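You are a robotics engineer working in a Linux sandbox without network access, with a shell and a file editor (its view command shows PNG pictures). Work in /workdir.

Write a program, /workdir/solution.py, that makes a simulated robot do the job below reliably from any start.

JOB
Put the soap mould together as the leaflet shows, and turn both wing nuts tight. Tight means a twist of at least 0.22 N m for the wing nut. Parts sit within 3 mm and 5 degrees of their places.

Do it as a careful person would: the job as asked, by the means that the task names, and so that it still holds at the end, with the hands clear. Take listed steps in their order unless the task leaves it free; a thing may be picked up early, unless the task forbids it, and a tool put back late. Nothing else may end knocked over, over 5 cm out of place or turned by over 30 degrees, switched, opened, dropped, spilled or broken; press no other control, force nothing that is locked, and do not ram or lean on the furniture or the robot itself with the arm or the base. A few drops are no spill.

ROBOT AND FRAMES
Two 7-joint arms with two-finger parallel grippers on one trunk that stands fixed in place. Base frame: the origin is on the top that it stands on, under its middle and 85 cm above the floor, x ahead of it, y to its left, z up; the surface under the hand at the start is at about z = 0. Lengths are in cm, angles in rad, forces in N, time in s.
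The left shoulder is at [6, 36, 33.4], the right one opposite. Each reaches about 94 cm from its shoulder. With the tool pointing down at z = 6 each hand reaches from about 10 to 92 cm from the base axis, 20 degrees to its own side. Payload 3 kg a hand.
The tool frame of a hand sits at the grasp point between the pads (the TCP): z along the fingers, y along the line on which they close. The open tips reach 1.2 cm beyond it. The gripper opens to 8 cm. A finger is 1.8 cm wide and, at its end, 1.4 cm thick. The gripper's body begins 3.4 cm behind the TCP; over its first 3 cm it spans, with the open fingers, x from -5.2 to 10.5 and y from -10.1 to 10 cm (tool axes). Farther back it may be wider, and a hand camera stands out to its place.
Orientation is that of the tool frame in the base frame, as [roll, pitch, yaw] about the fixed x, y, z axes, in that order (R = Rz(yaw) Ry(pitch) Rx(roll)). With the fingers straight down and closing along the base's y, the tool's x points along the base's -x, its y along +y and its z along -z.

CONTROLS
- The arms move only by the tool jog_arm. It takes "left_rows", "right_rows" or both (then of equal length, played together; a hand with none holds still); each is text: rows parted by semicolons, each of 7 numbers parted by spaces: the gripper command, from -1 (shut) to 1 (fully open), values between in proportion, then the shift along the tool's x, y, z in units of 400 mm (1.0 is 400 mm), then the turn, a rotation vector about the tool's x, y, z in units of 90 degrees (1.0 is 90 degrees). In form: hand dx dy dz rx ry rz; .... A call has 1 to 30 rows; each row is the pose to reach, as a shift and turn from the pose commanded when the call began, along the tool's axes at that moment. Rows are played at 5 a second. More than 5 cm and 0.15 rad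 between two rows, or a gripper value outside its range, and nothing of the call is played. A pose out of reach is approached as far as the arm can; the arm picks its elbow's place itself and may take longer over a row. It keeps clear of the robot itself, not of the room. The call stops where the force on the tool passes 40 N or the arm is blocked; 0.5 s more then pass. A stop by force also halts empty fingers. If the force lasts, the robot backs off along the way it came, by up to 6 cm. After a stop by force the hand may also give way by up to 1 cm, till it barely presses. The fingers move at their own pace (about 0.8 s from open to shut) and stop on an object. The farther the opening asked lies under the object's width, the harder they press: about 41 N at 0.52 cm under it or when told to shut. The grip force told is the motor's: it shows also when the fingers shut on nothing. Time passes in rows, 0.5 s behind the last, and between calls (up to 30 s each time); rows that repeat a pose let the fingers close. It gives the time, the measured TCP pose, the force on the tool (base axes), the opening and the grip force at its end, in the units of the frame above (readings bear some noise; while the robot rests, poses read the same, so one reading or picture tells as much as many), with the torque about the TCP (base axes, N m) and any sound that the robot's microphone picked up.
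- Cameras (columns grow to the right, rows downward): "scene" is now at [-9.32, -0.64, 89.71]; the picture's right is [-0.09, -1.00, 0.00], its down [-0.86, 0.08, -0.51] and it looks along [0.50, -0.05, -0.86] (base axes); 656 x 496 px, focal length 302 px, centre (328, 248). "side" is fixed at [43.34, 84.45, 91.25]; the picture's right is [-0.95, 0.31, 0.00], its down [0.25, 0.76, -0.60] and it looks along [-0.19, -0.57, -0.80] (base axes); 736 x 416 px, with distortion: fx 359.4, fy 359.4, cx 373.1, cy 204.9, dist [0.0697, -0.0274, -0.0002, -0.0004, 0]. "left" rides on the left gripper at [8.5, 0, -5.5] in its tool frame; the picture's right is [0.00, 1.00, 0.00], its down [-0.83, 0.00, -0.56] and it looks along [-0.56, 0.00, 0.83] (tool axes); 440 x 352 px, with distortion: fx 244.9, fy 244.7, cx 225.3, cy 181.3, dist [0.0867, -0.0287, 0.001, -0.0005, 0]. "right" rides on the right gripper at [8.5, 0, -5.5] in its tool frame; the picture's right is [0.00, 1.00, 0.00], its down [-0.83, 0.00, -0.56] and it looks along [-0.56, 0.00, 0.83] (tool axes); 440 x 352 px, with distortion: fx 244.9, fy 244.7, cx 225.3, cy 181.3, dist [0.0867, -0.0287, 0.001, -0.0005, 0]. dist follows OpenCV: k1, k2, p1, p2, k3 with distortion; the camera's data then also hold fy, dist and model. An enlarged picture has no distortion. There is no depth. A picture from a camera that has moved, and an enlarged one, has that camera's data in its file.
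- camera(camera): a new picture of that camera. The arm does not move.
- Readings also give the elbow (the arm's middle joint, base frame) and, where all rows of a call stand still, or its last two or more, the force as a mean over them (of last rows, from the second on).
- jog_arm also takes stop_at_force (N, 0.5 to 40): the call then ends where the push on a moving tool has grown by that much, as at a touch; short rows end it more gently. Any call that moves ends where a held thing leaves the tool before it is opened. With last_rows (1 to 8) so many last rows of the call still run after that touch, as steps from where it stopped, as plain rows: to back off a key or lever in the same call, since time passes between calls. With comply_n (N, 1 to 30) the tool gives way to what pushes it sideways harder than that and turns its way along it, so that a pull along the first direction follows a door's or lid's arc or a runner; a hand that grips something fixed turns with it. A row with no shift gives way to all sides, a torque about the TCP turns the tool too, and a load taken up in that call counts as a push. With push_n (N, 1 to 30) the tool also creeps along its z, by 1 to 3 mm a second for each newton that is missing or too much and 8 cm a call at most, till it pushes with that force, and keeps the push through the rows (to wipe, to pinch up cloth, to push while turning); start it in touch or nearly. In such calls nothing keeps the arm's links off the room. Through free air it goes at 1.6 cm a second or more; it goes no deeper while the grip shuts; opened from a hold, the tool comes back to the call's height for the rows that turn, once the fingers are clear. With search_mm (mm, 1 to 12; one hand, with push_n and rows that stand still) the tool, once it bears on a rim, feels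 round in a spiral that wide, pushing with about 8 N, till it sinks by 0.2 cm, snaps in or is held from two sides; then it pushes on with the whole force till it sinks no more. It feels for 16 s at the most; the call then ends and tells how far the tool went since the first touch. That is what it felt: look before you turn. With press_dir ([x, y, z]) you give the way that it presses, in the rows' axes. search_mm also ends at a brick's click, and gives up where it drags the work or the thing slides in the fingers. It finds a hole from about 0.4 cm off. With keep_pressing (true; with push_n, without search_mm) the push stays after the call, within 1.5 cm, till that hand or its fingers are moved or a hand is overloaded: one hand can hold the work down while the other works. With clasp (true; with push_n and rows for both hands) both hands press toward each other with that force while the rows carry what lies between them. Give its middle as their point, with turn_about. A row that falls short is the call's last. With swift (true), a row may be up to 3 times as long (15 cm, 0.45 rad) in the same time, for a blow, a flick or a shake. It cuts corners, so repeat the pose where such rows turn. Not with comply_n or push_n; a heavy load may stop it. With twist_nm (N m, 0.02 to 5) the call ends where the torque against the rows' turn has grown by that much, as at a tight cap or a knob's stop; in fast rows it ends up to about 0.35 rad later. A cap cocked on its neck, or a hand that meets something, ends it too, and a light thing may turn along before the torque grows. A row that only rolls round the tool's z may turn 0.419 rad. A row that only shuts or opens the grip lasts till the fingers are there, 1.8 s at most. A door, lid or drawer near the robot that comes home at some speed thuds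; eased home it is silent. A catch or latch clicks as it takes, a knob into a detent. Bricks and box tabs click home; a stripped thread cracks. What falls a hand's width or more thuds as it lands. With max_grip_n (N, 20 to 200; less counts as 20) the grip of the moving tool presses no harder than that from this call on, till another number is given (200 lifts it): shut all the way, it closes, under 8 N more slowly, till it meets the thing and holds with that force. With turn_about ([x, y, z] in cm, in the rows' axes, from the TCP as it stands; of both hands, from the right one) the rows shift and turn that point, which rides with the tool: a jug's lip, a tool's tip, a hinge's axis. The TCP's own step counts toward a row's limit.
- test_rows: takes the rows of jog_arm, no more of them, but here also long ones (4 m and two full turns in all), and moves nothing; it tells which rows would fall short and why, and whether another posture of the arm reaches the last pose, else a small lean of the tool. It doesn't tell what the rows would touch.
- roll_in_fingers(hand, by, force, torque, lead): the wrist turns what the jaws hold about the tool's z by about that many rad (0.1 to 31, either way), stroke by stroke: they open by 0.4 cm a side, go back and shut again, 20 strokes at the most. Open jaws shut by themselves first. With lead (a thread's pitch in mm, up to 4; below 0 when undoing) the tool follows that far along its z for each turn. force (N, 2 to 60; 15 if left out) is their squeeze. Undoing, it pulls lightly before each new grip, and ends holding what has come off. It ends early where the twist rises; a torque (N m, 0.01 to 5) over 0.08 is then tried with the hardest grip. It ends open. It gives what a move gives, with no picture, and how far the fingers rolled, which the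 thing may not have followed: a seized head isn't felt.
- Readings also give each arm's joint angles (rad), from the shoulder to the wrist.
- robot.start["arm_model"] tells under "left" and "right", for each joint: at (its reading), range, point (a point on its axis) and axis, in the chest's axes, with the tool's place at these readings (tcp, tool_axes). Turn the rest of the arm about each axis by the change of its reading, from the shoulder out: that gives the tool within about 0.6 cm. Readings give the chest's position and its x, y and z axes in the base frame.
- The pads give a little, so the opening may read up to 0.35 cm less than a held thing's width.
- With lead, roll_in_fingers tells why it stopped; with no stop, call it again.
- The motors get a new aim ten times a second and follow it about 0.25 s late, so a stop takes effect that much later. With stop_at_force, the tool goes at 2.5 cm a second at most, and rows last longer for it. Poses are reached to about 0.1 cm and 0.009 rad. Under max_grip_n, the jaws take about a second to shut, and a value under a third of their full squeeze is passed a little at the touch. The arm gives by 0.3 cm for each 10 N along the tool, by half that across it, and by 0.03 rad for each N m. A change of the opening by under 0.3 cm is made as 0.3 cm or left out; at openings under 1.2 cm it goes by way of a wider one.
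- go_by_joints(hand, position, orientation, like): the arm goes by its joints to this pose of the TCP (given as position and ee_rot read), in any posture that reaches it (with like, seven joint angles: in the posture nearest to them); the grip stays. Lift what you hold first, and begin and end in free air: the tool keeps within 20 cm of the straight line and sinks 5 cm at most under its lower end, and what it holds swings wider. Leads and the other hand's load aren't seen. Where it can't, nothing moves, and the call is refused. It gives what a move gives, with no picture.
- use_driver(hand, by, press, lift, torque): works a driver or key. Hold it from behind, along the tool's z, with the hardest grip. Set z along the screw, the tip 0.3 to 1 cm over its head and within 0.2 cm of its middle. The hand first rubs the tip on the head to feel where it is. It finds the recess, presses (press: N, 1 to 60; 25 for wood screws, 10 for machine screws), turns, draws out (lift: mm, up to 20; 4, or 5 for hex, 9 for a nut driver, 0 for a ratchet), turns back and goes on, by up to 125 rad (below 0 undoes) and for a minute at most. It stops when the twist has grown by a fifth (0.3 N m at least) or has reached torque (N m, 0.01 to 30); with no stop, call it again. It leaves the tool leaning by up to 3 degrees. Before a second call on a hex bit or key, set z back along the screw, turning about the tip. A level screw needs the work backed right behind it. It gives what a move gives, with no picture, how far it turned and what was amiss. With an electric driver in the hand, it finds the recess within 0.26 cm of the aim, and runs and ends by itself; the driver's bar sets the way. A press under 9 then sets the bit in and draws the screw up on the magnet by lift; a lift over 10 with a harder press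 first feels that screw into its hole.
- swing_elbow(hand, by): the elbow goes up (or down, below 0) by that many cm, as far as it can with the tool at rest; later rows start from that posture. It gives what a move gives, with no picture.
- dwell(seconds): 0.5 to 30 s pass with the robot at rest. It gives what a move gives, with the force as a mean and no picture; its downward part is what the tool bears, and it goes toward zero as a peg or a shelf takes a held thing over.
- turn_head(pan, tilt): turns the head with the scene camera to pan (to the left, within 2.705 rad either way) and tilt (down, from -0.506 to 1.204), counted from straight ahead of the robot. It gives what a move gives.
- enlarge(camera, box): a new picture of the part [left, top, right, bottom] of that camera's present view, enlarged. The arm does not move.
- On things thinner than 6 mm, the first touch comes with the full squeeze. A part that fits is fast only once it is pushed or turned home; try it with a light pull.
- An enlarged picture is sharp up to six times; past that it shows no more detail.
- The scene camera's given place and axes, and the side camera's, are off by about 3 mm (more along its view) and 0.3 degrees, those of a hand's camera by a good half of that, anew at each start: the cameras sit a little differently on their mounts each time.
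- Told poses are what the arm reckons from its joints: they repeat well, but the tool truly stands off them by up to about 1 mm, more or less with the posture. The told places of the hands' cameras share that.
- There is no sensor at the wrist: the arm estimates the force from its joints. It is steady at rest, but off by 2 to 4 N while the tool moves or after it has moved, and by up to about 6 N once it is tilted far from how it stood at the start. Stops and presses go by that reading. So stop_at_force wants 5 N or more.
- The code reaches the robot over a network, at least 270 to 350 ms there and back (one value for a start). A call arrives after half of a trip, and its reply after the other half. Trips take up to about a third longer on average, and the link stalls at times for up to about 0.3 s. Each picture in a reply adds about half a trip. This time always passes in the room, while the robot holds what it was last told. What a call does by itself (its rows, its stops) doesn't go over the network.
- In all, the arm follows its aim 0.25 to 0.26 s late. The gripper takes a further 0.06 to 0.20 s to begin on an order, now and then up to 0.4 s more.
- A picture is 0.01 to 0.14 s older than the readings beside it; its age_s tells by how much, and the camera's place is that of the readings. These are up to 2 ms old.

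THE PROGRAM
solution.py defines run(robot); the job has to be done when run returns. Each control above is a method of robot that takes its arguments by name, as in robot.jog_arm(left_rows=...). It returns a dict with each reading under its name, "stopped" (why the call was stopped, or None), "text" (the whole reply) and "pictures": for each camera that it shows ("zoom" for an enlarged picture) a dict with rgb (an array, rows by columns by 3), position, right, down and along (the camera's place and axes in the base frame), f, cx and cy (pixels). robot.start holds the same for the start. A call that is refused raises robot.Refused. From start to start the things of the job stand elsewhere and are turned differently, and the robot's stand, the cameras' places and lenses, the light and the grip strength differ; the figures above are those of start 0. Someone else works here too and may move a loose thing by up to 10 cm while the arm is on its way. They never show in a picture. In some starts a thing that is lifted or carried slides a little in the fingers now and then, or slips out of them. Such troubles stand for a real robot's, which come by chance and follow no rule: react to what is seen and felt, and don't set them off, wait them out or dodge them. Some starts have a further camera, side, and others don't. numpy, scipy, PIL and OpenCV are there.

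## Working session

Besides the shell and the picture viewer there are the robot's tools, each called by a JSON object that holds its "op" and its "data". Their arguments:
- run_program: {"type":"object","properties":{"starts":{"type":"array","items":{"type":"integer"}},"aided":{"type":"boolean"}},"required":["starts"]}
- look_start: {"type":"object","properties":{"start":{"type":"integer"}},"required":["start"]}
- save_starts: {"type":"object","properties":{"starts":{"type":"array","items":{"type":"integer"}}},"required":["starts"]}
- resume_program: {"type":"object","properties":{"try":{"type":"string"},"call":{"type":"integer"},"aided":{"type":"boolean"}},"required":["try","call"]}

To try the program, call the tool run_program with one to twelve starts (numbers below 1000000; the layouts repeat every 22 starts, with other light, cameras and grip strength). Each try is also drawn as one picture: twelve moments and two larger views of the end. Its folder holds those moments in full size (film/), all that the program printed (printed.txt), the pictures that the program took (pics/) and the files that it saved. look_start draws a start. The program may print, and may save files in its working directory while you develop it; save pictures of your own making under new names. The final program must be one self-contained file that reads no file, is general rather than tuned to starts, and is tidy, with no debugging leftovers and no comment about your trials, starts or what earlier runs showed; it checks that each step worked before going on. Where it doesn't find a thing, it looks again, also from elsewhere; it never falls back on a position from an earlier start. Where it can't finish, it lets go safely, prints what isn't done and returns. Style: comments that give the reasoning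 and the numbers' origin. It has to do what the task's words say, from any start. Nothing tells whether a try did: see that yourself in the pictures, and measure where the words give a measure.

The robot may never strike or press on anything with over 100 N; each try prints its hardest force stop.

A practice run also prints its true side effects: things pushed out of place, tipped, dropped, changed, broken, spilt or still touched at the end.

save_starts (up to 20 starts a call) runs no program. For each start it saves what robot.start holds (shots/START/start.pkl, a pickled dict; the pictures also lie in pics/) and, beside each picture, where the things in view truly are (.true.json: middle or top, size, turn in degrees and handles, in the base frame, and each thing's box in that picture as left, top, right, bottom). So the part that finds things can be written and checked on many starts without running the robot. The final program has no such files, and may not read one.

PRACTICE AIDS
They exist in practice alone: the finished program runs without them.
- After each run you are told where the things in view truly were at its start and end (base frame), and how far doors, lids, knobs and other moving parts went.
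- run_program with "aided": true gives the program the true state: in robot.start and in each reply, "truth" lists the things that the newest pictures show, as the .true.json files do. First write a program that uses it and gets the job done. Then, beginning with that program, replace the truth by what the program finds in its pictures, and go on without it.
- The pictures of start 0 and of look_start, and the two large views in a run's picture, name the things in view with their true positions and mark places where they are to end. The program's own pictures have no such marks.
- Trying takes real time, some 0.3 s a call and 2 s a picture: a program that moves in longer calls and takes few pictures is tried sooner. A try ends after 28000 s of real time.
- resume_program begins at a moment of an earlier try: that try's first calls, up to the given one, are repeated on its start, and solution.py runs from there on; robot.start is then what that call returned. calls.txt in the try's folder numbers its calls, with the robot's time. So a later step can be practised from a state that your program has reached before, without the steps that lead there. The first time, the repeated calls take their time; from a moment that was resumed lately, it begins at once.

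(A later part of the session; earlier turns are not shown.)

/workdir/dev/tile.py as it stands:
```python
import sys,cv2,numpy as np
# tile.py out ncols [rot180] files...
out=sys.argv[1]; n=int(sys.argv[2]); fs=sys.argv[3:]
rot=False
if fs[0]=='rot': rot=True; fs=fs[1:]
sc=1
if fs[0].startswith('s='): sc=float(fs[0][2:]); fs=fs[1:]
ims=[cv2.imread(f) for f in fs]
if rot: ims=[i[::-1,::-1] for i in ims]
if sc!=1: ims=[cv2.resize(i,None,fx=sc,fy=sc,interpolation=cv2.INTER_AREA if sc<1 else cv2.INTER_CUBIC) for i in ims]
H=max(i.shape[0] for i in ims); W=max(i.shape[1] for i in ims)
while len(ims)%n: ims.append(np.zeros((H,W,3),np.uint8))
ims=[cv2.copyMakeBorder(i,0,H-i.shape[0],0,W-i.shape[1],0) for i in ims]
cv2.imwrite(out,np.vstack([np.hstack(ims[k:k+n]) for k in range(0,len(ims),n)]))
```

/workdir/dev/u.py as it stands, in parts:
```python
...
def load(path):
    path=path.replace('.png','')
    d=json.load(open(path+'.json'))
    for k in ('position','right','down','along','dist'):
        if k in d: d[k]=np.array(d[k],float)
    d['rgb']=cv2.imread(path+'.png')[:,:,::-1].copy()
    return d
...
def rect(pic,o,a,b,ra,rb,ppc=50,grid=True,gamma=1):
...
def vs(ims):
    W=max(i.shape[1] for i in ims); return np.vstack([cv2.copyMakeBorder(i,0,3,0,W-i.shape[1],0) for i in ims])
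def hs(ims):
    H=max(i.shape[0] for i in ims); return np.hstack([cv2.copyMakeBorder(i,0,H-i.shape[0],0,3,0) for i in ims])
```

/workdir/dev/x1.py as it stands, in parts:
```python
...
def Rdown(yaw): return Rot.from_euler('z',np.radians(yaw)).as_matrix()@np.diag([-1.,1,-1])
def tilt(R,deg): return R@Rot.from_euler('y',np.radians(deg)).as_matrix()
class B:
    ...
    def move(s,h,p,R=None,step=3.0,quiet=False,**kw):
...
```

View /tmp/a.png

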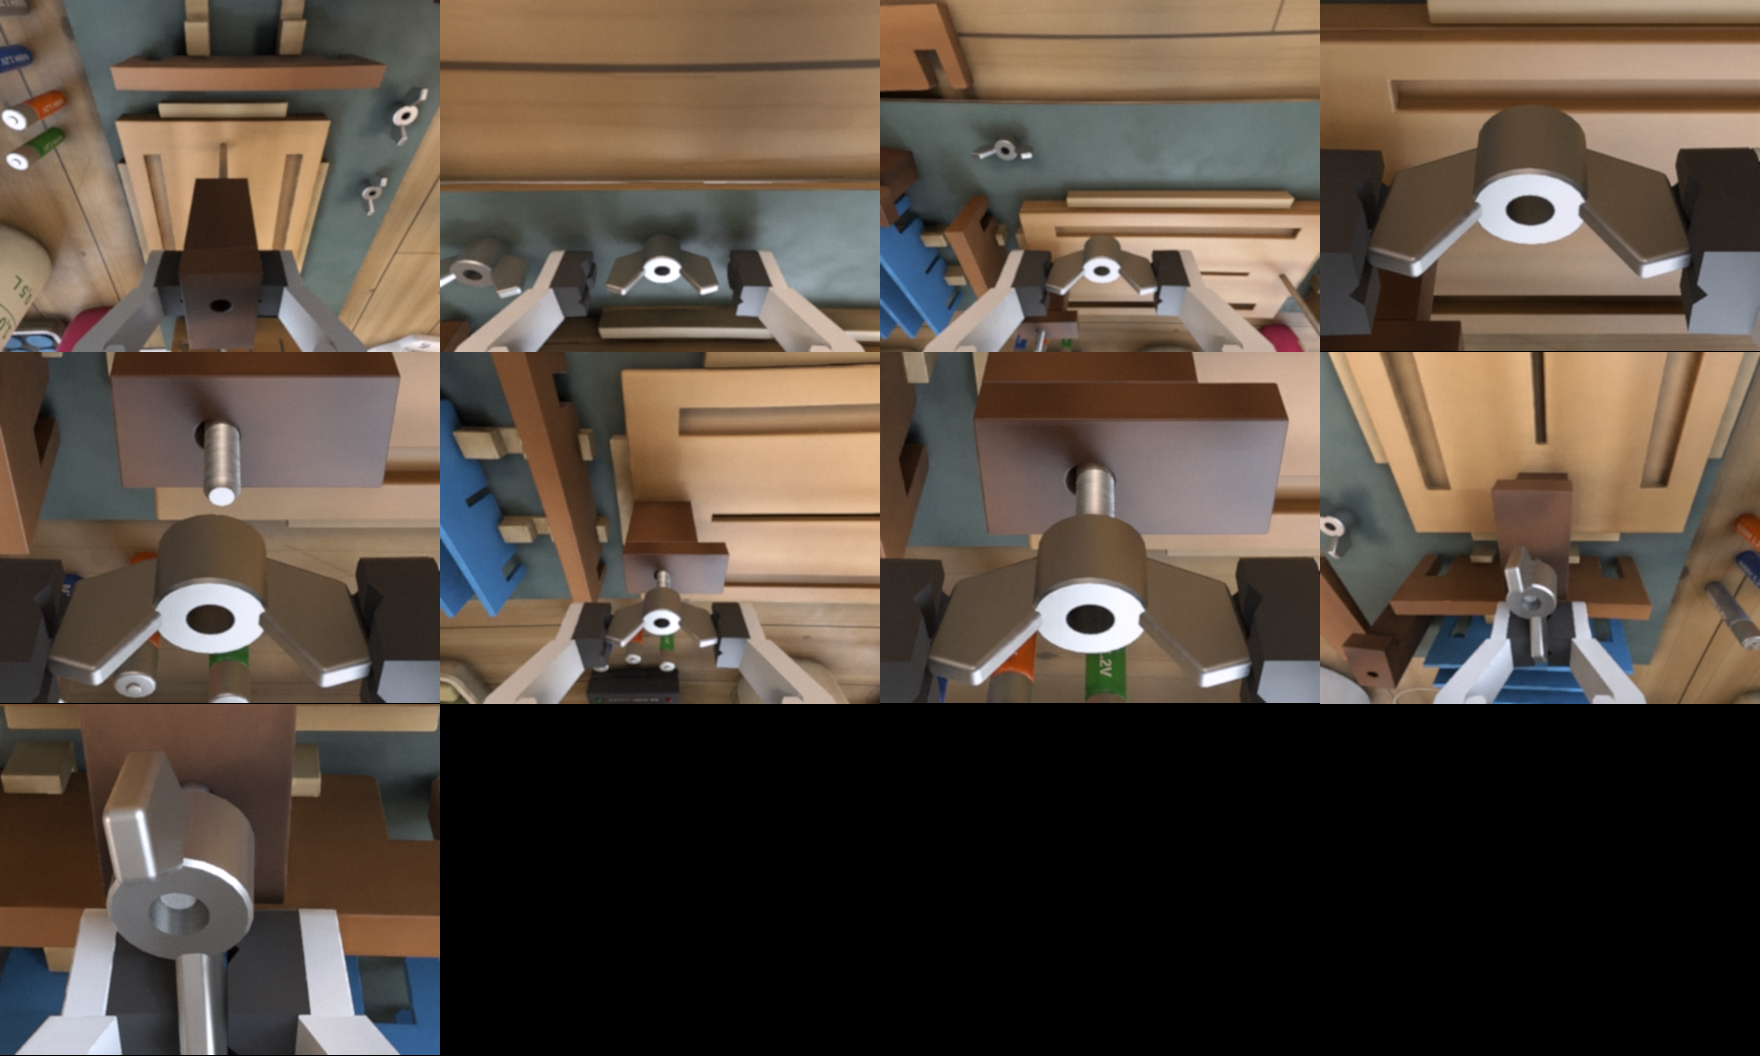

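```bash
cd /workdir
cat > /tmp/k.py <<'E'
import pickle,numpy as np,time
from scipy.spatial.transform import Rotation as Rot
np.set_printoptions(suppress=True,precision=3,linewidth=150)
for s in (0,5,18):
  st=pickle.load(open(f'shots/{s}/start.pkl','rb'))
  for h in ('left','right'):
    m=st['arm_model'][h]
    def fk(q):
        R=np.eye(3);t=np.zeros(3);pts=[];ax=[]
        for a,p,d in zip(m['axis'],m['point'],np.array(q)-m['at']):
            a=np.array(a)/np.linalg.norm(a);p=np.array(p)
            pts.append(R@p+t);ax.append(R@a)
            r=Rot.from_rotvec(a*d).as_matrix()
            t=t+R@(p-r@p);R=R@r
        return R@np.array(m['tcp'])+t,R@np.array(m['tool_axes']).T,np.array(pts),np.array(ax)
    p,R,pts,ax=fk(np.zeros(7))
    print(s,h,p,R.ravel());print(np.hstack([pts,ax]).round(2).tolist())
E
python3 /tmp/k.py
cat dev/x1.py - > solution.py <<'E'
def run(robot):
    b=B(robot)
    seen={}
    def cam(h):
        r=robot.camera(camera=h)
        for t in r['truth']: seen[(t['name'],tuple(t['centre']))]=t
    b.move('left',[40,35,42],Rdown(0))
    b.move('right',[40,-25,42],Rdown(0))
    for p,t in (([38,-35,36],20),([38,-15,36],20),([45,-25,36],10),([30,-25,36],34)):
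        b.move('right',p,tilt(Rdown(0),t)); cam('right')
    for p,t in (([38,35,36],20),([38,15,36],20),([45,25,36],10),([32,50,36],25)):
        b.move('left',p,tilt(Rdown(0),t)); cam('left')
    b.move('left',[30,62,42],Rdown(0))
    b.move('right',[30,-5,30],Rdown(0))
    b.move('right',[30,-15,22],tilt(Rdown(-90),-20)); cam('right')
    b.move('right',[25,0,25],tilt(Rdown(0),50)); cam('right')
    for t in seen.values(): print({k:v for k,v in t.items() if k in('name','centre','size','yaw','foot_top_z','handles')})
E
```

```text
0 left [-2.791 36.    90.709] [ 1.  0.  0. -0.  1.  0. -0. -0.  1.]
[[6.0, 36.0, 0.0, 0.0, 0.0, -1.0], [6.0, 36.0, 0.0, -0.0, 1.0, 0.0], [6.0, 36.0, 31.61, 0.0, -0.0, -1.0], [14.25, 36.0, 31.6, -0.0, 1.0, -0.0], [6.0, 36.0, 70.01, -0.0, -0.0, -1.0], [6.0, 36.0, 70.01, -0.0, 1.0, -0.0], [-2.79, 36.0, 80.71, -0.0, -0.0, -1.0]]
0 right [ -2.801 -36.002  90.71 ] [ 1. -0.  0.  0.  1. -0. -0.  0.  1.]
[[6.0, -36.0, 0.0, 0.0, 0.0, 1.0], [6.0, -36.0, 0.0, 0.0, 1.0, 0.0], [6.0, -36.0, 31.6, 0.0, -0.0, 1.0], [14.25, -36.0, 31.6, -0.0, 1.0, 0.0], [5.99, -36.0, 70.0, 0.0, -0.0, 1.0], [5.99, -36.0, 70.0, -0.0, 1.0, 0.0], [-2.8, -36.0, 80.71, 0.0, -0.0, 1.0]]
5 left [-2.796 35.996 90.705] [ 1. -0.  0.  0.  1. -0. -0.  0.  1.]
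[[6.0, 36.0, 0.0, 0.0, 0.0, -1.0], [6.0, 36.0, 0.0, -0.0, 1.0, 0.0], [6.0, 36.0, 31.6, -0.0, 0.0, -1.0], [14.25, 36.01, 31.61, -0.0, 1.0, 0.0], [6.0, 35.99, 70.01, -0.0, 0.0, -1.0], [6.0, 35.99, 70.01, -0.0, 1.0, 0.0], [-2.79, 35.99, 80.71, -0.0, 0.0, -1.0]]
5 right [ -2.793 -35.996  90.71 ] [ 1. -0.  0.  0.  1.  0. -0. -0.  1.]
[[6.0, -36.0, 0.0, 0.0, 0.0, 1.0], [6.0, -36.0, 0.0, 0.0, 1.0, 0.0], [6.0, -36.0, 31.6, 0.0, -0.0, 1.0], [14.25, -36.0, 31.6, 0.0, 1.0, 0.0], [6.0, -36.0, 70.0, 0.0, -0.0, 1.0], [6.0, -36.0, 70.0, 0.0, 1.0, -0.0], [-2.8, -36.0, 80.71, 0.0, 0.0, 1.0]]
18 left [-2.801 35.999 90.707] [ 1.  0. -0. -0.  1. -0.  0.  0.  1.]
[[6.0, 36.0, 0.0, 0.0, 0.0, -1.0], [6.0, 36.0, 0.0, 0.0, 1.0, 0.0], [6.0, 36.0, 31.61, 0.0, 0.0, -1.0], [14.25, 36.0, 31.61, 0.0, 1.0, 0.0], [6.0, 36.0, 70.01, 0.0, 0.0, -1.0], [6.0, 36.0, 70.01, 0.0, 1.0, -0.0], [-2.8, 36.0, 80.71, 0.0, 0.0, -1.0]]
18 right [ -2.807 -35.996  90.705] [ 1.  0. -0. -0.  1.  0.  0. -0.  1.]
[[6.0, -36.0, 0.0, 0.0, 0.0, 1.0], [6.0, -36.0, 0.0, -0.0, 1.0, 0.0], [6.0, -36.0, 31.6, 0.0, -0.0, 1.0], [14.25, -36.0, 31.6, -0.0, 1.0, -0.0], [6.0, -36.0, 70.01, -0.0, 0.0, 1.0], [6.0, -36.0, 70.01, 0.0, 1.0, -0.0], [-2.8, -36.0, 80.7, -0.0, 0.0, 1.0]]
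```

{"op": "run_program", "data": {"starts": [0], "aided": true}}

```text
start 0: the program ran to its end; ended at 41 s after 24 calls; force stops 0; side effects: none; picture: runs/008_start0/film.png
truly, at the start (base frame, cm): mould side middle [28.3, 28.8, 3.7], turned 0.0 degrees; mould side middle [28.3, 21.0, 3.7], turned 0.0 degrees; long divider middle [28.3, 24.9, 3.7], turned 0.0 degrees; mould end middle [30.3, -13.7, 3.4], turned 0.0 degrees; mould end middle [30.3, -17.0, 3.4], turned 0.0 degrees; cross divider middle [30.3, -19.9, 3.4], turned 0.0 degrees; cross divider middle [30.3, -22.6, 3.4], turned 0.0 degrees; cross divider middle [30.3, -25.3, 3.4], turned 0.0 degrees; clamp block middle [18.1, 13.1, 3.6], turned -90.0 degrees; clamp block middle [18.1, 5.1, 3.6], turned -90.0 degrees; wing nut middle [15.4, -6.0, 1.7], turned 129.0 degrees; wing nut middle [17.0, -14.3, 1.7], turned -103.0 degrees; sprayer pump handle middle [58.0, 7.0, 24.1], slid to 0.0 (shut 0.0, open 9.0); shutter crank middle [65.1, -23.0, 38.4], turned to 0.0 degrees (shut 0.0, open 360.0); stain spray trigger middle [45.3, 20.3, 18.3], turned to -0.0 degrees (shut 0.0, open 18.0); battery charger plug middle [70.7, -19.0, 14.0], turned -90.0 degrees
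truly, at the end (base frame, cm): mould side middle [28.3, 28.8, 3.7], turned 0.0 degrees; mould side middle [28.3, 21.0, 3.7], turned 0.0 degrees; long divider middle [28.3, 24.9, 3.7], turned 0.0 degrees; mould end middle [30.3, -13.7, 3.4], turned 0.0 degrees; mould end middle [30.3, -17.0, 3.4], turned 0.0 degrees; cross divider middle [30.3, -19.9, 3.4], turned 0.0 degrees; cross divider middle [30.3, -22.6, 3.4], turned 0.0 degrees; cross divider middle [30.3, -25.3, 3.4], turned 0.0 degrees; clamp block middle [18.1, 13.1, 3.6], turned -90.0 degrees; clamp block middle [18.1, 5.1, 3.6], turned -90.0 degrees; wing nut middle [15.4, -6.0, 1.7], turned 129.0 degrees; wing nut middle [17.0, -14.3, 1.7], turned -103.0 degrees; mould base middle [31.7, 3.2, 5.3], turned -90.0 degrees; soap mould board middle [28.3, 2.0, 1.2], turned -90.0 degrees; stain spray trigger middle [45.3, 20.3, 18.3], turned to -0.0 degrees (shut 0.0, open 18.0); rechargeable battery middle [46.0, -8.0, 2.5], turned -90.0 degrees
truly, parts that move: sprayer pump handle slides from 0 (shut) to 90 (open) mm: 0 at the start, 0 to 0 on the way, 0 at the end; shutter crank turns from 0 (shut) to 360 (open) degrees: 0 at the start, 0 to 0 on the way, 0 at the end; stain spray trigger turns from 0 (shut) to 18 (open) degrees: -0 at the start, -0 to -0 on the way, -0 at the end; charger lid turns from 0 (shut) to 100 (open) degrees: -0 at the start, -0 to -0 on the way, -0 at the end; grater drum turns from 0 (shut) to 360 (open) degrees: 0 at the start, 0 to 0 on the way, 0 at the end; soap flaker crank turns from 0 (shut) to 360 (open) degrees: 0 at the start, 0 to 0 on the way, 0 at the end; sprayer trigger button slides from 0 (shut) to 4 (open) mm: -0 at the start, -0 to -0 on the way, -0 at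 the end; softener pump slides from 0 (shut) to 13 (open) mm: -0 at the start, -0 to -0 on the way, -0 at the end
15.0, 1.2, 4.4], 'yaw': 0.0, 'foot_top_z': [1.2, 5.6]}
{'name': 'cross divider', 'centre': [30.3, -19.9, 3.4], 'size': [15.0, 0.4, 4.4], 'yaw': 0.0, 'foot_top_z': [1.2, 5.6]}
{'name': 'cross divider', 'centre': [30.3, -22.6, 3.4], 'size': [15.0, 0.4, 4.4], 'yaw': 0.0, 'foot_top_z': [1.2, 5.6]}
{'name': 'cross divider', 'centre': [30.3, -25.3, 3.4], 'size': [15.0, 0.4, 4.4], 'yaw': 0.0, 'foot_top_z': [1.2, 5.6]}
{'name': 'clamp block', 'centre': [18.1, 13.1, 3.6], 'size': [4.9, 2.6, 5.4], 'yaw': -90.0, 'foot_top_z': [0.9, 6.3]}
{'name': 'clamp block', 'centre': [18.1, 5.1, 3.6], 'size': [4.9, 2.6, 5.4], 'yaw': -90.0, 'foot_top_z': [0.9, 6.3]}
{'name': 'wing nut', 'centre': [15.4, -6.0, 1.7], 'size': [4.2, 1.6, 2.1], 'yaw': 129.0, 'foot_top_z': [0.9, 2.5]}
{'name': 'wing nut', 'centre': [17.0, -14.3, 1.7], 'size': [4.2, 1.6, 2.1], 'yaw': -103.0, 'foot_top_z': [0.9, 2.5]}
{'name': 'grater drum', 'centre': [33.0, -38.0, 13.5]}
{'name': 'stain spray trigger', 'centre': [45.3, 20.3, 18.3], 'handles': [[45.0, 20.2, 17.2]]}
{'name': 'soap flaker crank', 'centre': [24.3, -38.0, 9.8], 'handles': [[23.0, -38.0, 8.0]]}
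{'name': 'shutter crank', 'centre': [65.1, -23.0, 38.4], 'handles': [[63.6, -23.0, 36.0]]}
{'name': 'sprayer trigger button', 'centre': [58.0, 1.2, 21.0], 'handles': [[58.0, 1.2, 21.4]]}
{'name': 'sprayer pump handle', 'centre': [58.0, 7.0, 24.1], 'handles': [[58.0, 7.0, 24.6]]}
{'name': 'stain spray', 'centre': [48.5, 20.8, 11.8], 'size': [10.8, 5.5, 23.6], 'yaw': -170.0, 'foot_top_z': [0.0, 23.6]}
{'name': 'soap mould leaflet', 'centre': [42.4, 52.8, 13.3], 'size': [42.0, 19.3, 26.5], 'yaw': -90.0, 'foot_top_z': [0.0, 26.5]}
{'name': 'softener pump', 'centre': [59.0, 64.0, 22.9], 'handles': [[61.0, 64.0, 23.6]]}
{'name': 'rechargeable battery', 'centre': [44.8, -17.0, 2.5], 'size': [1.4, 1.4, 5.0], 'yaw': -90.0, 'foot_top_z': [0.0, 5.1]}
{'name': 'rechargeable battery', 'centre': [44.8, -11.0, 2.5], 'size': [1.4, 1.4, 5.0], 'yaw': -90.0, 'foot_top_z': [0.0, 5.1]}
{'name': 'rechargeable battery', 'centre': [46.0, -14.0, 2.5], 'size': [1.4, 1.4, 5.0], 'yaw': -90.0, 'foot_top_z': [0.0, 5.1]}
{'name': 'mould base', 'centre': [31.7, 3.2, 5.3], 'size': [26.8, 16.0, 8.7], 'yaw': -90.0, 'foot_top_z': [0.9, 9.6]}
{'name': 'soap mould board', 'centre': [28.3, 2.0, 1.2], 'size': [58.0, 26.5, 2.3], 'yaw': -90.0, 'foot_top_z': [0.0, 2.3]}
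{'name': 'rechargeable battery', 'centre': [46.0, -8.0, 2.5], 'size': [1.4, 1.4, 5.0], 'yaw': -90.0, 'foot_top_z': [0.0, 5.1]}
```

```bash
cd /workdir; grep "^{" runs/008_start0/printed.txt | grep -v -E "mould (side|end)|divider|clamp|wing|battery'" | cut -c1-170| head -20; python3 dev/tile.py /tmp/a.png 4 $(ls runs/008_start0/pics/*.png | sed -n '5,8p;9,10p;13,14p')
```

```text
{'name': 'grater drum', 'centre': [33.0, -38.0, 13.5]}
{'name': 'stain spray trigger', 'centre': [45.3, 20.3, 18.3], 'handles': [[45.0, 20.2, 17.2]]}
{'name': 'soap flaker crank', 'centre': [24.3, -38.0, 9.8], 'handles': [[23.0, -38.0, 8.0]]}
{'name': 'shutter crank', 'centre': [65.1, -23.0, 38.4], 'handles': [[63.6, -23.0, 36.0]]}
{'name': 'sprayer trigger button', 'centre': [58.0, 1.2, 21.0], 'handles': [[58.0, 1.2, 21.4]]}
{'name': 'sprayer pump handle', 'centre': [58.0, 7.0, 24.1], 'handles': [[58.0, 7.0, 24.6]]}
{'name': 'stain spray', 'centre': [48.5, 20.8, 11.8], 'size': [10.8, 5.5, 23.6], 'yaw': -170.0, 'foot_top_z': [0.0, 23.6]}
{'name': 'soap mould leaflet', 'centre': [42.4, 52.8, 13.3], 'size': [42.0, 19.3, 26.5], 'yaw': -90.0, 'foot_top_z': [0.0, 26.5]}
{'name': 'softener pump', 'centre': [59.0, 64.0, 22.9], 'handles': [[61.0, 64.0, 23.6]]}
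{'name': 'mould base', 'centre': [31.7, 3.2, 5.3], 'size': [26.8, 16.0, 8.7], 'yaw': -90.0, 'foot_top_z': [0.9, 9.6]}
{'name': 'soap mould board', 'centre': [28.3, 2.0, 1.2], 'size': [58.0, 26.5, 2.3], 'yaw': -90.0, 'foot_top_z': [0.0, 2.3]}
```

View /tmp/a.png

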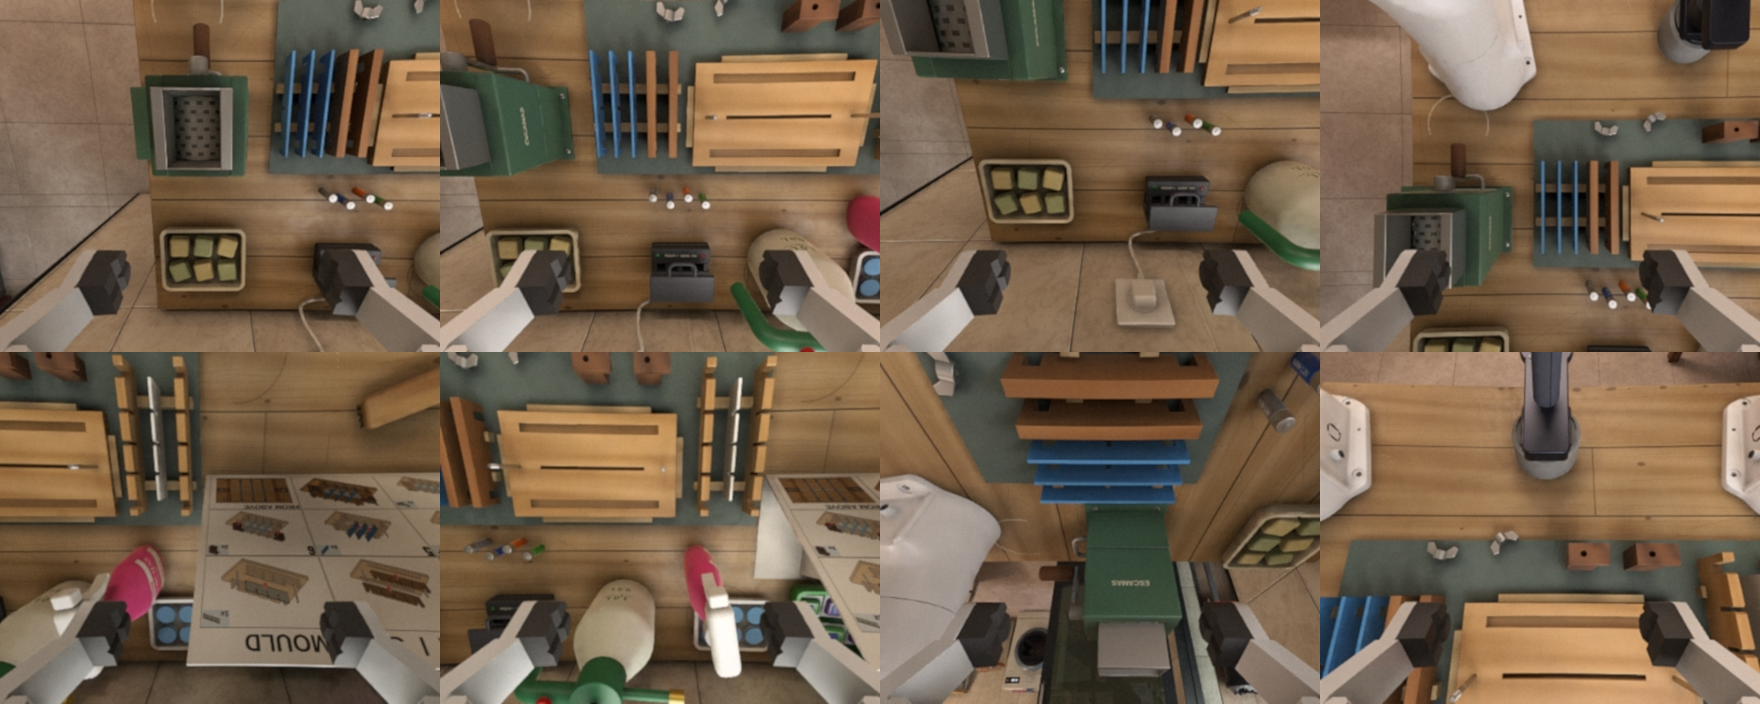

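```bash
cd /workdir; cat > /tmp/m.py <<'E'
import sys,glob; sys.path.insert(0,'dev')
from u import *
np.set_printoptions(suppress=True,precision=2)
F=sorted(glob.glob('runs/008_start0/pics/*.png'))
a,b,c,d=[load(f) for f in F[4:8]]; e=load(F[12]); g=load(F[13]); l=load(F[8]); l2=load(F[9])
i1=rect(e,[0,-33,0],[-1,0,0],[0,0,1],(-44,-14),(-2,26),20)
i2=rect(a,[0,0,18],[0,1,0],[-1,0,0],(-48,-28),(-44,-16),20)
i3=rect(d,[0,0,0.5],[0,1,0],[-1,0,0],(-48,-10),(-44,2),12)
i4=rect(g,[0,0,0.],[0,1,0],[-1,0,0],(-34,34),(-24,16),12)
i5=rect(l2,[0,0,2.],[0,1,0],[-1,0,0],(10,40),(-50,-14),14)
cv2.imwrite('/tmp/a.png',vs([hs([i1,i2,i3]),hs([i4,i5])]))
def und(p,u,v):
    K=np.array([[p['f'],0,p['cx']],[0,p['fy'],p['cy']],[0,0,1]])
    x,y=cv2.undistortPoints(np.array([[[u+.5,v+.5]]],float),K,p['dist']).ravel()
    dd=p['along']+p['right']*x+p['down']*y; return dd/np.linalg.norm(dd)
def tri(*obs):
    A=np.zeros((3,3));B=np.zeros(3)
    for p,u,v in obs:
        dd=und(p,u,v); M=np.eye(3)-np.outer(dd,dd); A+=M;B+=M@p['position']
    return np.linalg.solve(A,B)
print('green top near corner back',tri((a,247,177),(d,157,285),(e,300,271)))
print('green top near corner front',tri((a,246,76),(d,154,191),(e,205,271)))
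print('hopper back',tri((a,234,170),(d,142,297),(e,289,323)))
print('crank tip',tri((a,201,25),(d,139,145),(e,161,220)))
print('spray nozzle',tri((l,96,225),(l2,271,222)))
E
python3 /tmp/m.py
```

```text
green top near corner back [ 38.27 -32.65  16.58]
green top near corner front [ 27.66 -33.05  16.51]
hopper back [ 36.83 -33.61  21.15]
crank tip [ 20.64 -38.03   7.8 ]
spray nozzle [43.72 20.37 17.44]
```

View /tmp/a.png

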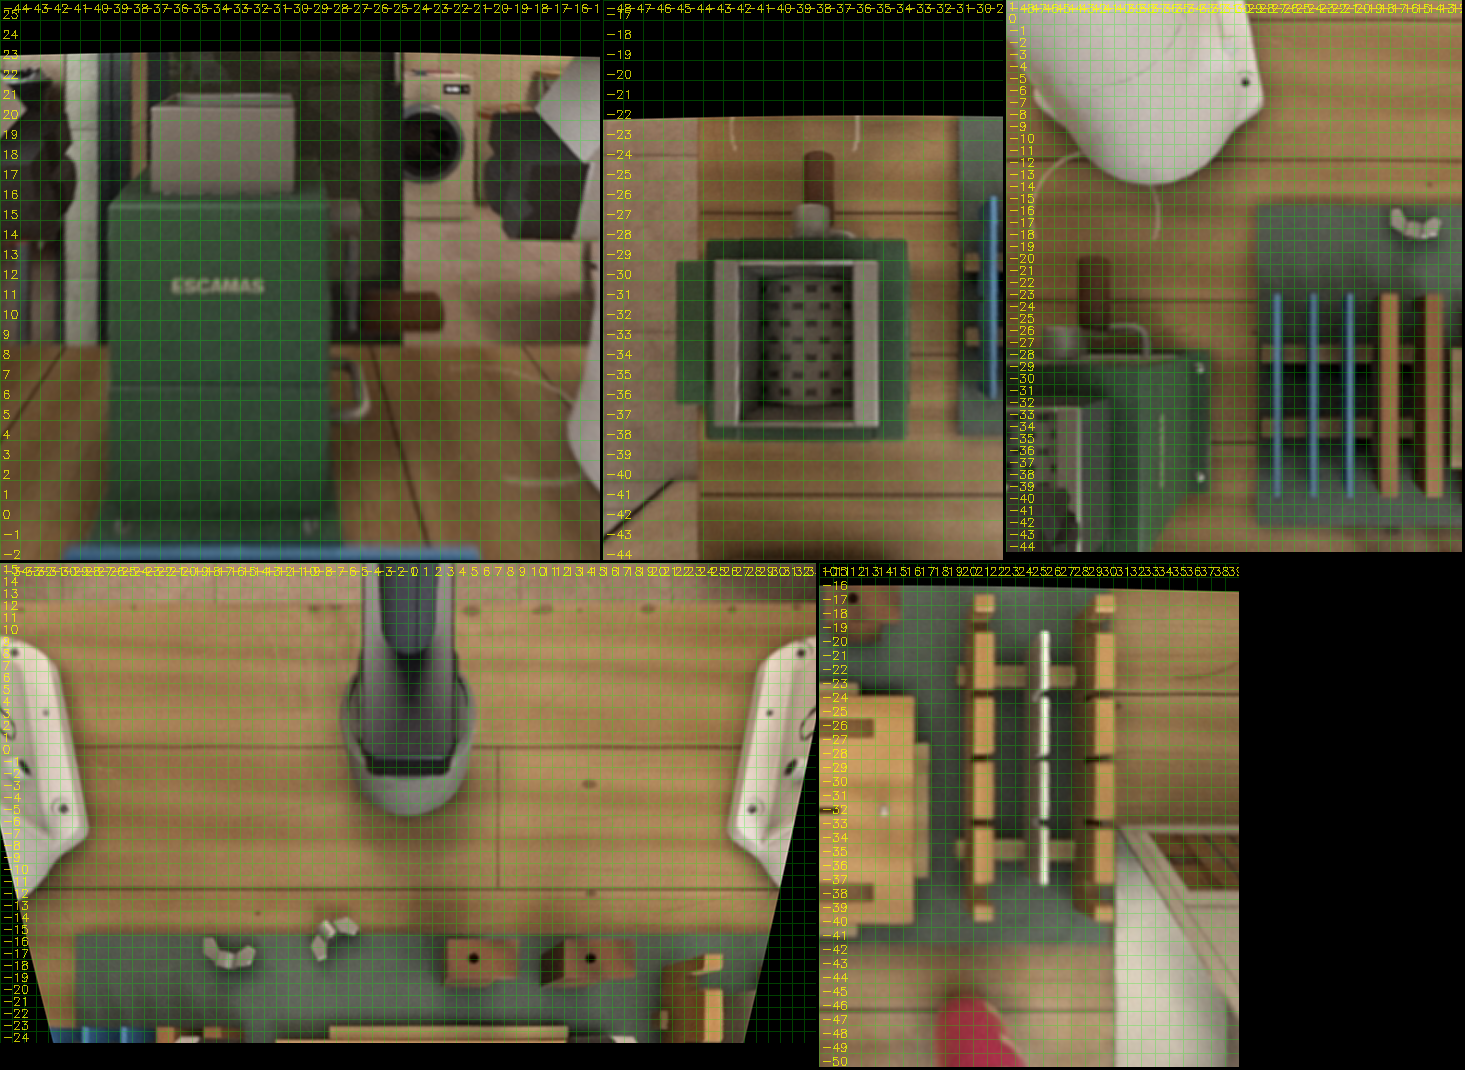

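```bash
cd /workdir
python3 - <<'E'
import json,glob
for s in range(22):
    d={}
    for f in glob.glob(f'/workdir/shots/{s}/pics/*.true.json'):
        for t in json.load(open(f))['things']: d.setdefault(t['name'],t)
    o=max(t['centre'][1] for f in glob.glob(f'/workdir/shots/{s}/pics/*scene.true.json') for t in json.load(open(f))['things'] if t['name']=='long divider'); ox=d['long divider']['centre'][0]
    print(s,{k[:12]:(round(v['centre'][0]-ox,1),round(v['centre'][1]-o,1)) for k,v in d.items() if k in('soap flaker crank','grater drum','stain spray trigger','sprayer pump handle')})
E
mkdir -p dev/src; cat > dev/src/10_geometry.py <<'E'


# ----------------------------------------------------------------------------
# Poses: 4 x 4 matrices, lengths in cm
# ----------------------------------------------------------------------------

X, Y, Z = np.eye(3)
DEG = np.pi / 180


def pose(position=(0, 0, 0), axes=np.eye(3)):
    matrix = np.eye(4)
    matrix[:3, :3], matrix[:3, 3] = axes, position
    return matrix


def shift(x=0.0, y=0.0, z=0.0):
    return pose((x, y, z))


def turn(axis, angle=1.0):
    return pose(axes=cv2.Rodrigues(np.asarray(axis, float) * angle)[0])


def inv(matrix):
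    return pose(-matrix[:3, :3].T @ matrix[:3, 3], matrix[:3, :3].T)


def carry(matrix, points):
    """The points as they lie once `matrix` has moved them."""
    return np.asarray(points, float) @ matrix[:3, :3].T + matrix[:3, 3]


def unit(vectors):
    return vectors / np.maximum(np.linalg.norm(vectors, axis=-1, keepdims=True), 1e-9)


def step_of(matrix):
    """A pose as six numbers: its shift and its rotation vector."""
    return np.r_[matrix[:3, 3], Rotation.from_matrix(matrix[:3, :3]).as_rotvec()]


def from_step(step):
    return pose(step[:3], cv2.Rodrigues(np.asarray(step[3:], float))[0])


def gap(a, b):
    """Distance and angle between two poses."""
    step = step_of(inv(a) @ b)
    return np.linalg.norm(step[:3]), np.linalg.norm(step[3:])


def between(a, b, share):
    return a @ from_step(step_of(inv(a) @ b) * share)


def lifted(matrix, height):
    return shift(z=height) @ matrix


def tool_pose(position, closing, pointing):
    """The tool with its fingers along `pointing`, closing along `closing`."""
    y, z = unit(np.asarray(closing, float)), unit(np.asarray(pointing, float))
    return pose(position, np.c_[np.cross(y, z), y, z])


def yaw_of(matrix):
    return np.arctan2(matrix[1, 0], matrix[0, 0])
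E
cat > dev/src/00_head.py <<'E'
"""Puts the soap mould together and tightens its two wing nuts."""

import itertools

import cv2
import numpy as np
from scipy.spatial.transform import Rotation
E
cat > dev/src/40_chain.py <<'E'


# ----------------------------------------------------------------------------
# The arm's joints
# ----------------------------------------------------------------------------

class Chain:
    """Kinematics of one arm, from the model that the robot gives."""

    def __init__(self, start, side):
        model = start["arm_model"][side]
        chest = pose(start["chest position"], np.array(start["chest axes"]).T)
        self.at = np.array(model["at"])
        self.low, self.high = np.array(model["range"]).T
        self.points = carry(chest, model["point"])
        self.axes = unit(np.array(model["axis"]) @ chest[:3, :3].T)
        self.tool = chest @ pose(model["tcp"], np.array(model["tool_axes"]).T)
        self.shoulder = self.points[0]
        # The joints that roll (1, 3, 5, 7) count the other way round on one arm.
        self.sense = np.sign(self.axes[0, 2])

    def forward(self, joints):
        """Tool poses, joint points and joint axes for rows of joint angles."""
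        joints = np.atleast_2d(joints)
        axes, origin = np.tile(np.eye(3), (len(joints), 1, 1)), np.zeros((len(joints), 3))
        points, lines = [], []
        for point, axis, angle in zip(self.points, self.axes, (joints - self.at).T):
            points.append(axes @ point + origin)
            lines.append(axes @ axis)
            cross = np.cross(np.eye(3), axis)
            axes = axes @ (np.eye(3) + np.sin(angle)[:, None, None] * cross
                           + (1 - np.cos(angle))[:, None, None] * (cross @ cross))
            origin = points[-1] - axes @ point
        tools = np.tile(np.eye(4), (len(joints), 1, 1))
        tools[:, :3, :3] = axes @ self.tool[:3, :3]
        tools[:, :3, 3] = axes @ self.tool[:3, 3] + origin
        return tools, np.stack(points, 1), np.stack(lines, 1)

    def solve(self, target, joints, rounds=25, hold_third=False):
        """Damped least squares from each row of `joints`; tells which arrived."""
        joints = np.array(np.atleast_2d(joints), float)
        arm = 30.0  # cm that weigh as much as one rad
        for _ in range(rounds):
            tools, points, lines = self.forward(joints)
            twist = Rotation.from_matrix(target[:3, :3] @ tools[:, :3, :3].transpose(0, 2, 1))
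            miss = np.c_[(target[:3, 3] - tools[:, :3, 3]) / arm, twist.as_rotvec()]
            arrived = np.abs(miss).max(1) < 2e-3
            if arrived.all():
                break
            slopes = np.concatenate([np.cross(lines, tools[:, None, :3, 3] - points) / arm, lines], 2)
            if hold_third:
                slopes[:, 2] = 0
            normal = slopes.transpose(0, 2, 1) @ slopes + 1e-3 * np.eye(6)
            change = (slopes @ np.linalg.solve(normal, miss[..., None]))[..., 0]
            change /= np.maximum(1, np.abs(change).max(1, keepdims=True) / 0.5)
            joints = joints + change
            joints[:, :6] = np.clip(joints[:, :6], self.low[:6], self.high[:6])
        joints[:, 6] = (joints[:, 6] - self.mid[6] + np.pi) % (2 * np.pi) + self.mid[6] - np.pi
        return joints, arrived

    @property
    def mid(self):
        return (self.low + self.high) / 2

    def room(self, joints):
        """How far the tightest joint is from its stop."""
        return np.minimum(joints - self.low, self.high - joints).min(-1)

    def strain(self, joints):
        """Low for a plain posture: elbow up, no joint near its stop, and neither
        shoulder nor wrist so straight that two of their axes line up."""
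        joints = np.atleast_2d(joints)
        near = np.maximum(0, 0.5 - np.minimum(joints - self.low, self.high - joints))
        return (8 * (near ** 2).sum(1) + 0.5 * joints[:, 2] ** 2 + 0.05 * joints[:, 4] ** 2
                + 2 * np.maximum(0, 0.25 - np.abs(joints[:, 1]))
                + 2 * np.maximum(0, 0.35 - np.abs(joints[:, 5])))

    def postures(self, target):
        """Joint angles that reach a tool pose, the plainest first."""
        wrist = carry(target, (0, 0, -20)) - self.shoulder
        bearing = np.arctan2(wrist[1], wrist[0]) * self.sense
        seeds = [(bearing - 0.7 * third, 0.4, third, 2.1, fifth, 0.9, self.mid[6])
                 for third in (0, -0.4, 0.4, -0.9, 0.9) for fifth in (0, -1.5, 1.5)]
        seeds = np.array(seeds)
        # Spin the last joint first so that the search begins near the right roll.
        tools = self.forward(seeds)[0]
        spin = np.arctan2(tools[:, :3, 1] @ target[:3, 0] - tools[:, :3, 0] @ target[:3, 1],
                          tools[:, :3, 0] @ target[:3, 0] + tools[:, :3, 1] @ target[:3, 1])
        seeds[:, 6] += spin * np.sign(self.axes[6] @ self.tool[:3, 2])
        joints, arrived = self.solve(target, seeds, hold_third=True)
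        joints = joints[arrived & (self.room(joints) > 0.12)]
        joints = joints[np.sort(np.unique(joints.round(1), axis=0, return_index=True)[1])]
        return joints[np.argsort(self.strain(joints))]
E
cat > dev/build.sh <<'E'
#!/bin/bash
# build.sh [extra file appended]
cd /workdir; cat dev/src/*.py > dev/lib.py; cat dev/lib.py $@ > solution.py
E
chmod +x dev/build.sh; dev/build.sh
cat > /tmp/k.py <<'E'
import sys,pickle,time; sys.path.insert(0,'dev')
from lib import *
np.set_printoptions(suppress=True,precision=2,linewidth=150)
st=pickle.load(open('shots/18/start.pkl','rb'))
C={h:Chain(st,h) for h in('left','right')}
def down(p,yaw,t=0): return shift(*p)@turn(Z,yaw*DEG)@turn(Y,np.pi)@turn(Y,t*DEG)
for h in C: print(C[h].sense, C[h].axes[6]@C[h].tool[:3,2], C[h].forward(st[h+'_joint angles'])[0][0,:3,3],st[h+'_position'])
for h,p,y,t in [('left',(36.75,-8.3,11),0,0),('left',(36.75,-8.3,11),90,0),('left',(36.75,-8.3,11),180,0),('left',(36.75,-8.3,11),-90,0),('right',(28.3,33.8,6),0,0),('right',(28.3,33.8,6),180,0),('left',(29,-35.3,5),0,0),('right',(40,14.6,13),0,-90),('right',(23,0,3),0,-62),('right',(23,0,3),90,-62),('left',(23,0,3),0,-62),('right',(31.7,14.6,11),0,0),('right',(31.7,-18,11),0,0),('left',(31.7,-8,11),0,0),('left',(31.7,19,11),0,0)]:
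    t0=time.time(); q=C[h].postures(down(p,y,t)); print(h,p,y,t,len(q),round(time.time()-t0,3),q[:1],C[h].strain(q[:1]) if len(q) else '')
E
python3 /tmp/k.py
```

```text
0 {'sprayer pump': (29.7, -17.9), 'stain spray ': (17.0, -4.6)}
1 {'sprayer pump': (29.7, -17.9), 'stain spray ': (17.0, -4.6), 'grater drum': (4.7, -62.9)}
2 {'stain spray ': (17.0, -4.6), 'sprayer pump': (29.7, -17.9)}
3 {'stain spray ': (17.0, -4.6), 'sprayer pump': (29.7, -17.9), 'grater drum': (4.7, -62.9)}
4 {'sprayer pump': (29.7, -17.9), 'stain spray ': (17.0, -4.6)}
5 {'stain spray ': (17.0, -4.6), 'sprayer pump': (29.7, -17.9)}
6 {'stain spray ': (17.0, -4.6), 'sprayer pump': (29.7, -17.9)}
7 {'sprayer pump': (29.7, -17.9), 'stain spray ': (17.0, -4.6)}
8 {'stain spray ': (17.0, -4.6), 'sprayer pump': (29.7, -17.9)}
9 {'sprayer pump': (29.7, -17.9), 'stain spray ': (17.0, -4.6)}
10 {'sprayer pump': (29.7, -17.9), 'stain spray ': (17.0, -4.6)}
11 {'sprayer pump': (29.7, -17.9), 'stain spray ': (17.0, -4.6)}
12 {'sprayer pump': (29.7, -17.9), 'stain spray ': (17.0, -4.6)}
13 {'sprayer pump': (29.7, -17.9), 'stain spray ': (17.0, -4.6)}
14 {'stain spray ': (17.0, -4.6), 'sprayer pump': (29.7, -17.9)}
15 {'sprayer pump': (29.7, -17.9)}
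16 {'stain spray ': (17.0, -4.6), 'sprayer pump': (29.7, -17.9)}
17 {'stain spray ': (17.0, -4.6), 'sprayer pump': (29.7, -17.9), 'grater drum': (4.7, -62.9)}
18 {'sprayer pump': (29.7, -17.9), 'stain spray ': (17.0, -4.6)}
19 {'stain spray ': (17.0, -4.6), 'grater drum': (4.7, -62.9), 'sprayer pump': (29.7, -17.9)}
20 {'stain spray ': (17.0, -4.6)}
21 {'sprayer pump': (29.7, -17.9), 'grater drum': (4.7, -62.9)}
-1.0 -1.0000000799999968 [61.73 21.19 31.67] [61.72, 21.25, 31.59]
1.0 1.0000000499999988 [ 52.57 -32.73  30.36] [52.54, -32.74, 30.34]
left (36.75, -8.3, 11) 0 0 5 0.005 [[ 0.96  0.34  0.    2.26 -0.    0.54  0.96]] [0.]
left (36.75, -8.3, 11) 90 0 1 0.004 [[ 0.04  0.56  0.9   2.22 -0.72  0.69 -3.26]] [0.53]
left (36.75, -8.3, 11) 180 0 5 0.004 [[ 0.96  0.34  0.    2.26 -0.    0.54 -2.18]] [0.]
left (36.75, -8.3, 11) -90 0 5 0.004 [[ 0.96  0.34  0.    2.26 -0.    0.54 -0.61]] [0.]
right (28.3, 33.8, 6) 0 0 5 0.005 [[ 1.26  0.92  0.    1.37 -0.    0.85  1.26]] [0.]
right (28.3, 33.8, 6) 180 0 5 0.005 [[ 1.26  0.92  0.    1.37 -0.    0.85 -1.88]] [0.]
left (29, -35.3, 5) 0 0 5 0.004 [[ 1.26  1.    0.    1.25 -0.    0.89  1.26]] [0.]
right (40, 14.6, 13) 0 -90 2 0.012 [[ 1.67  0.72 -0.4   2.05 -1.66  1.25 -3.51]] [1.26]
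right (23, 0, 3) 0 -62 5 0.012 [[ 1.49  0.48  0.    2.53 -1.59  1.08 -3.28]] [0.27]
right (23, 0, 3) 90 -62 3 0.012 [[ 0.91  0.41  0.    2.75  2.48  1.1  -3.15]] [0.78]
left (23, 0, 3) 0 -62 5 0.014 [[ 1.49  0.49  0.    2.53 -1.59  1.08 -3.28]] [0.26]
right (31.7, 14.6, 11) 0 0 6 0.005 [[ 1.1   0.4   0.    2.16 -0.    0.58  1.1 ]] [0.]
right (31.7, -18, 11) 0 0 0 0.004 [] 
left (31.7, -8, 11) 0 0 5 0.004 [[ 1.04  0.28  0.    2.37 -0.    0.5   1.04]] [0.]
left (31.7, 19, 11) 0 0 0 0.004 [] 
```

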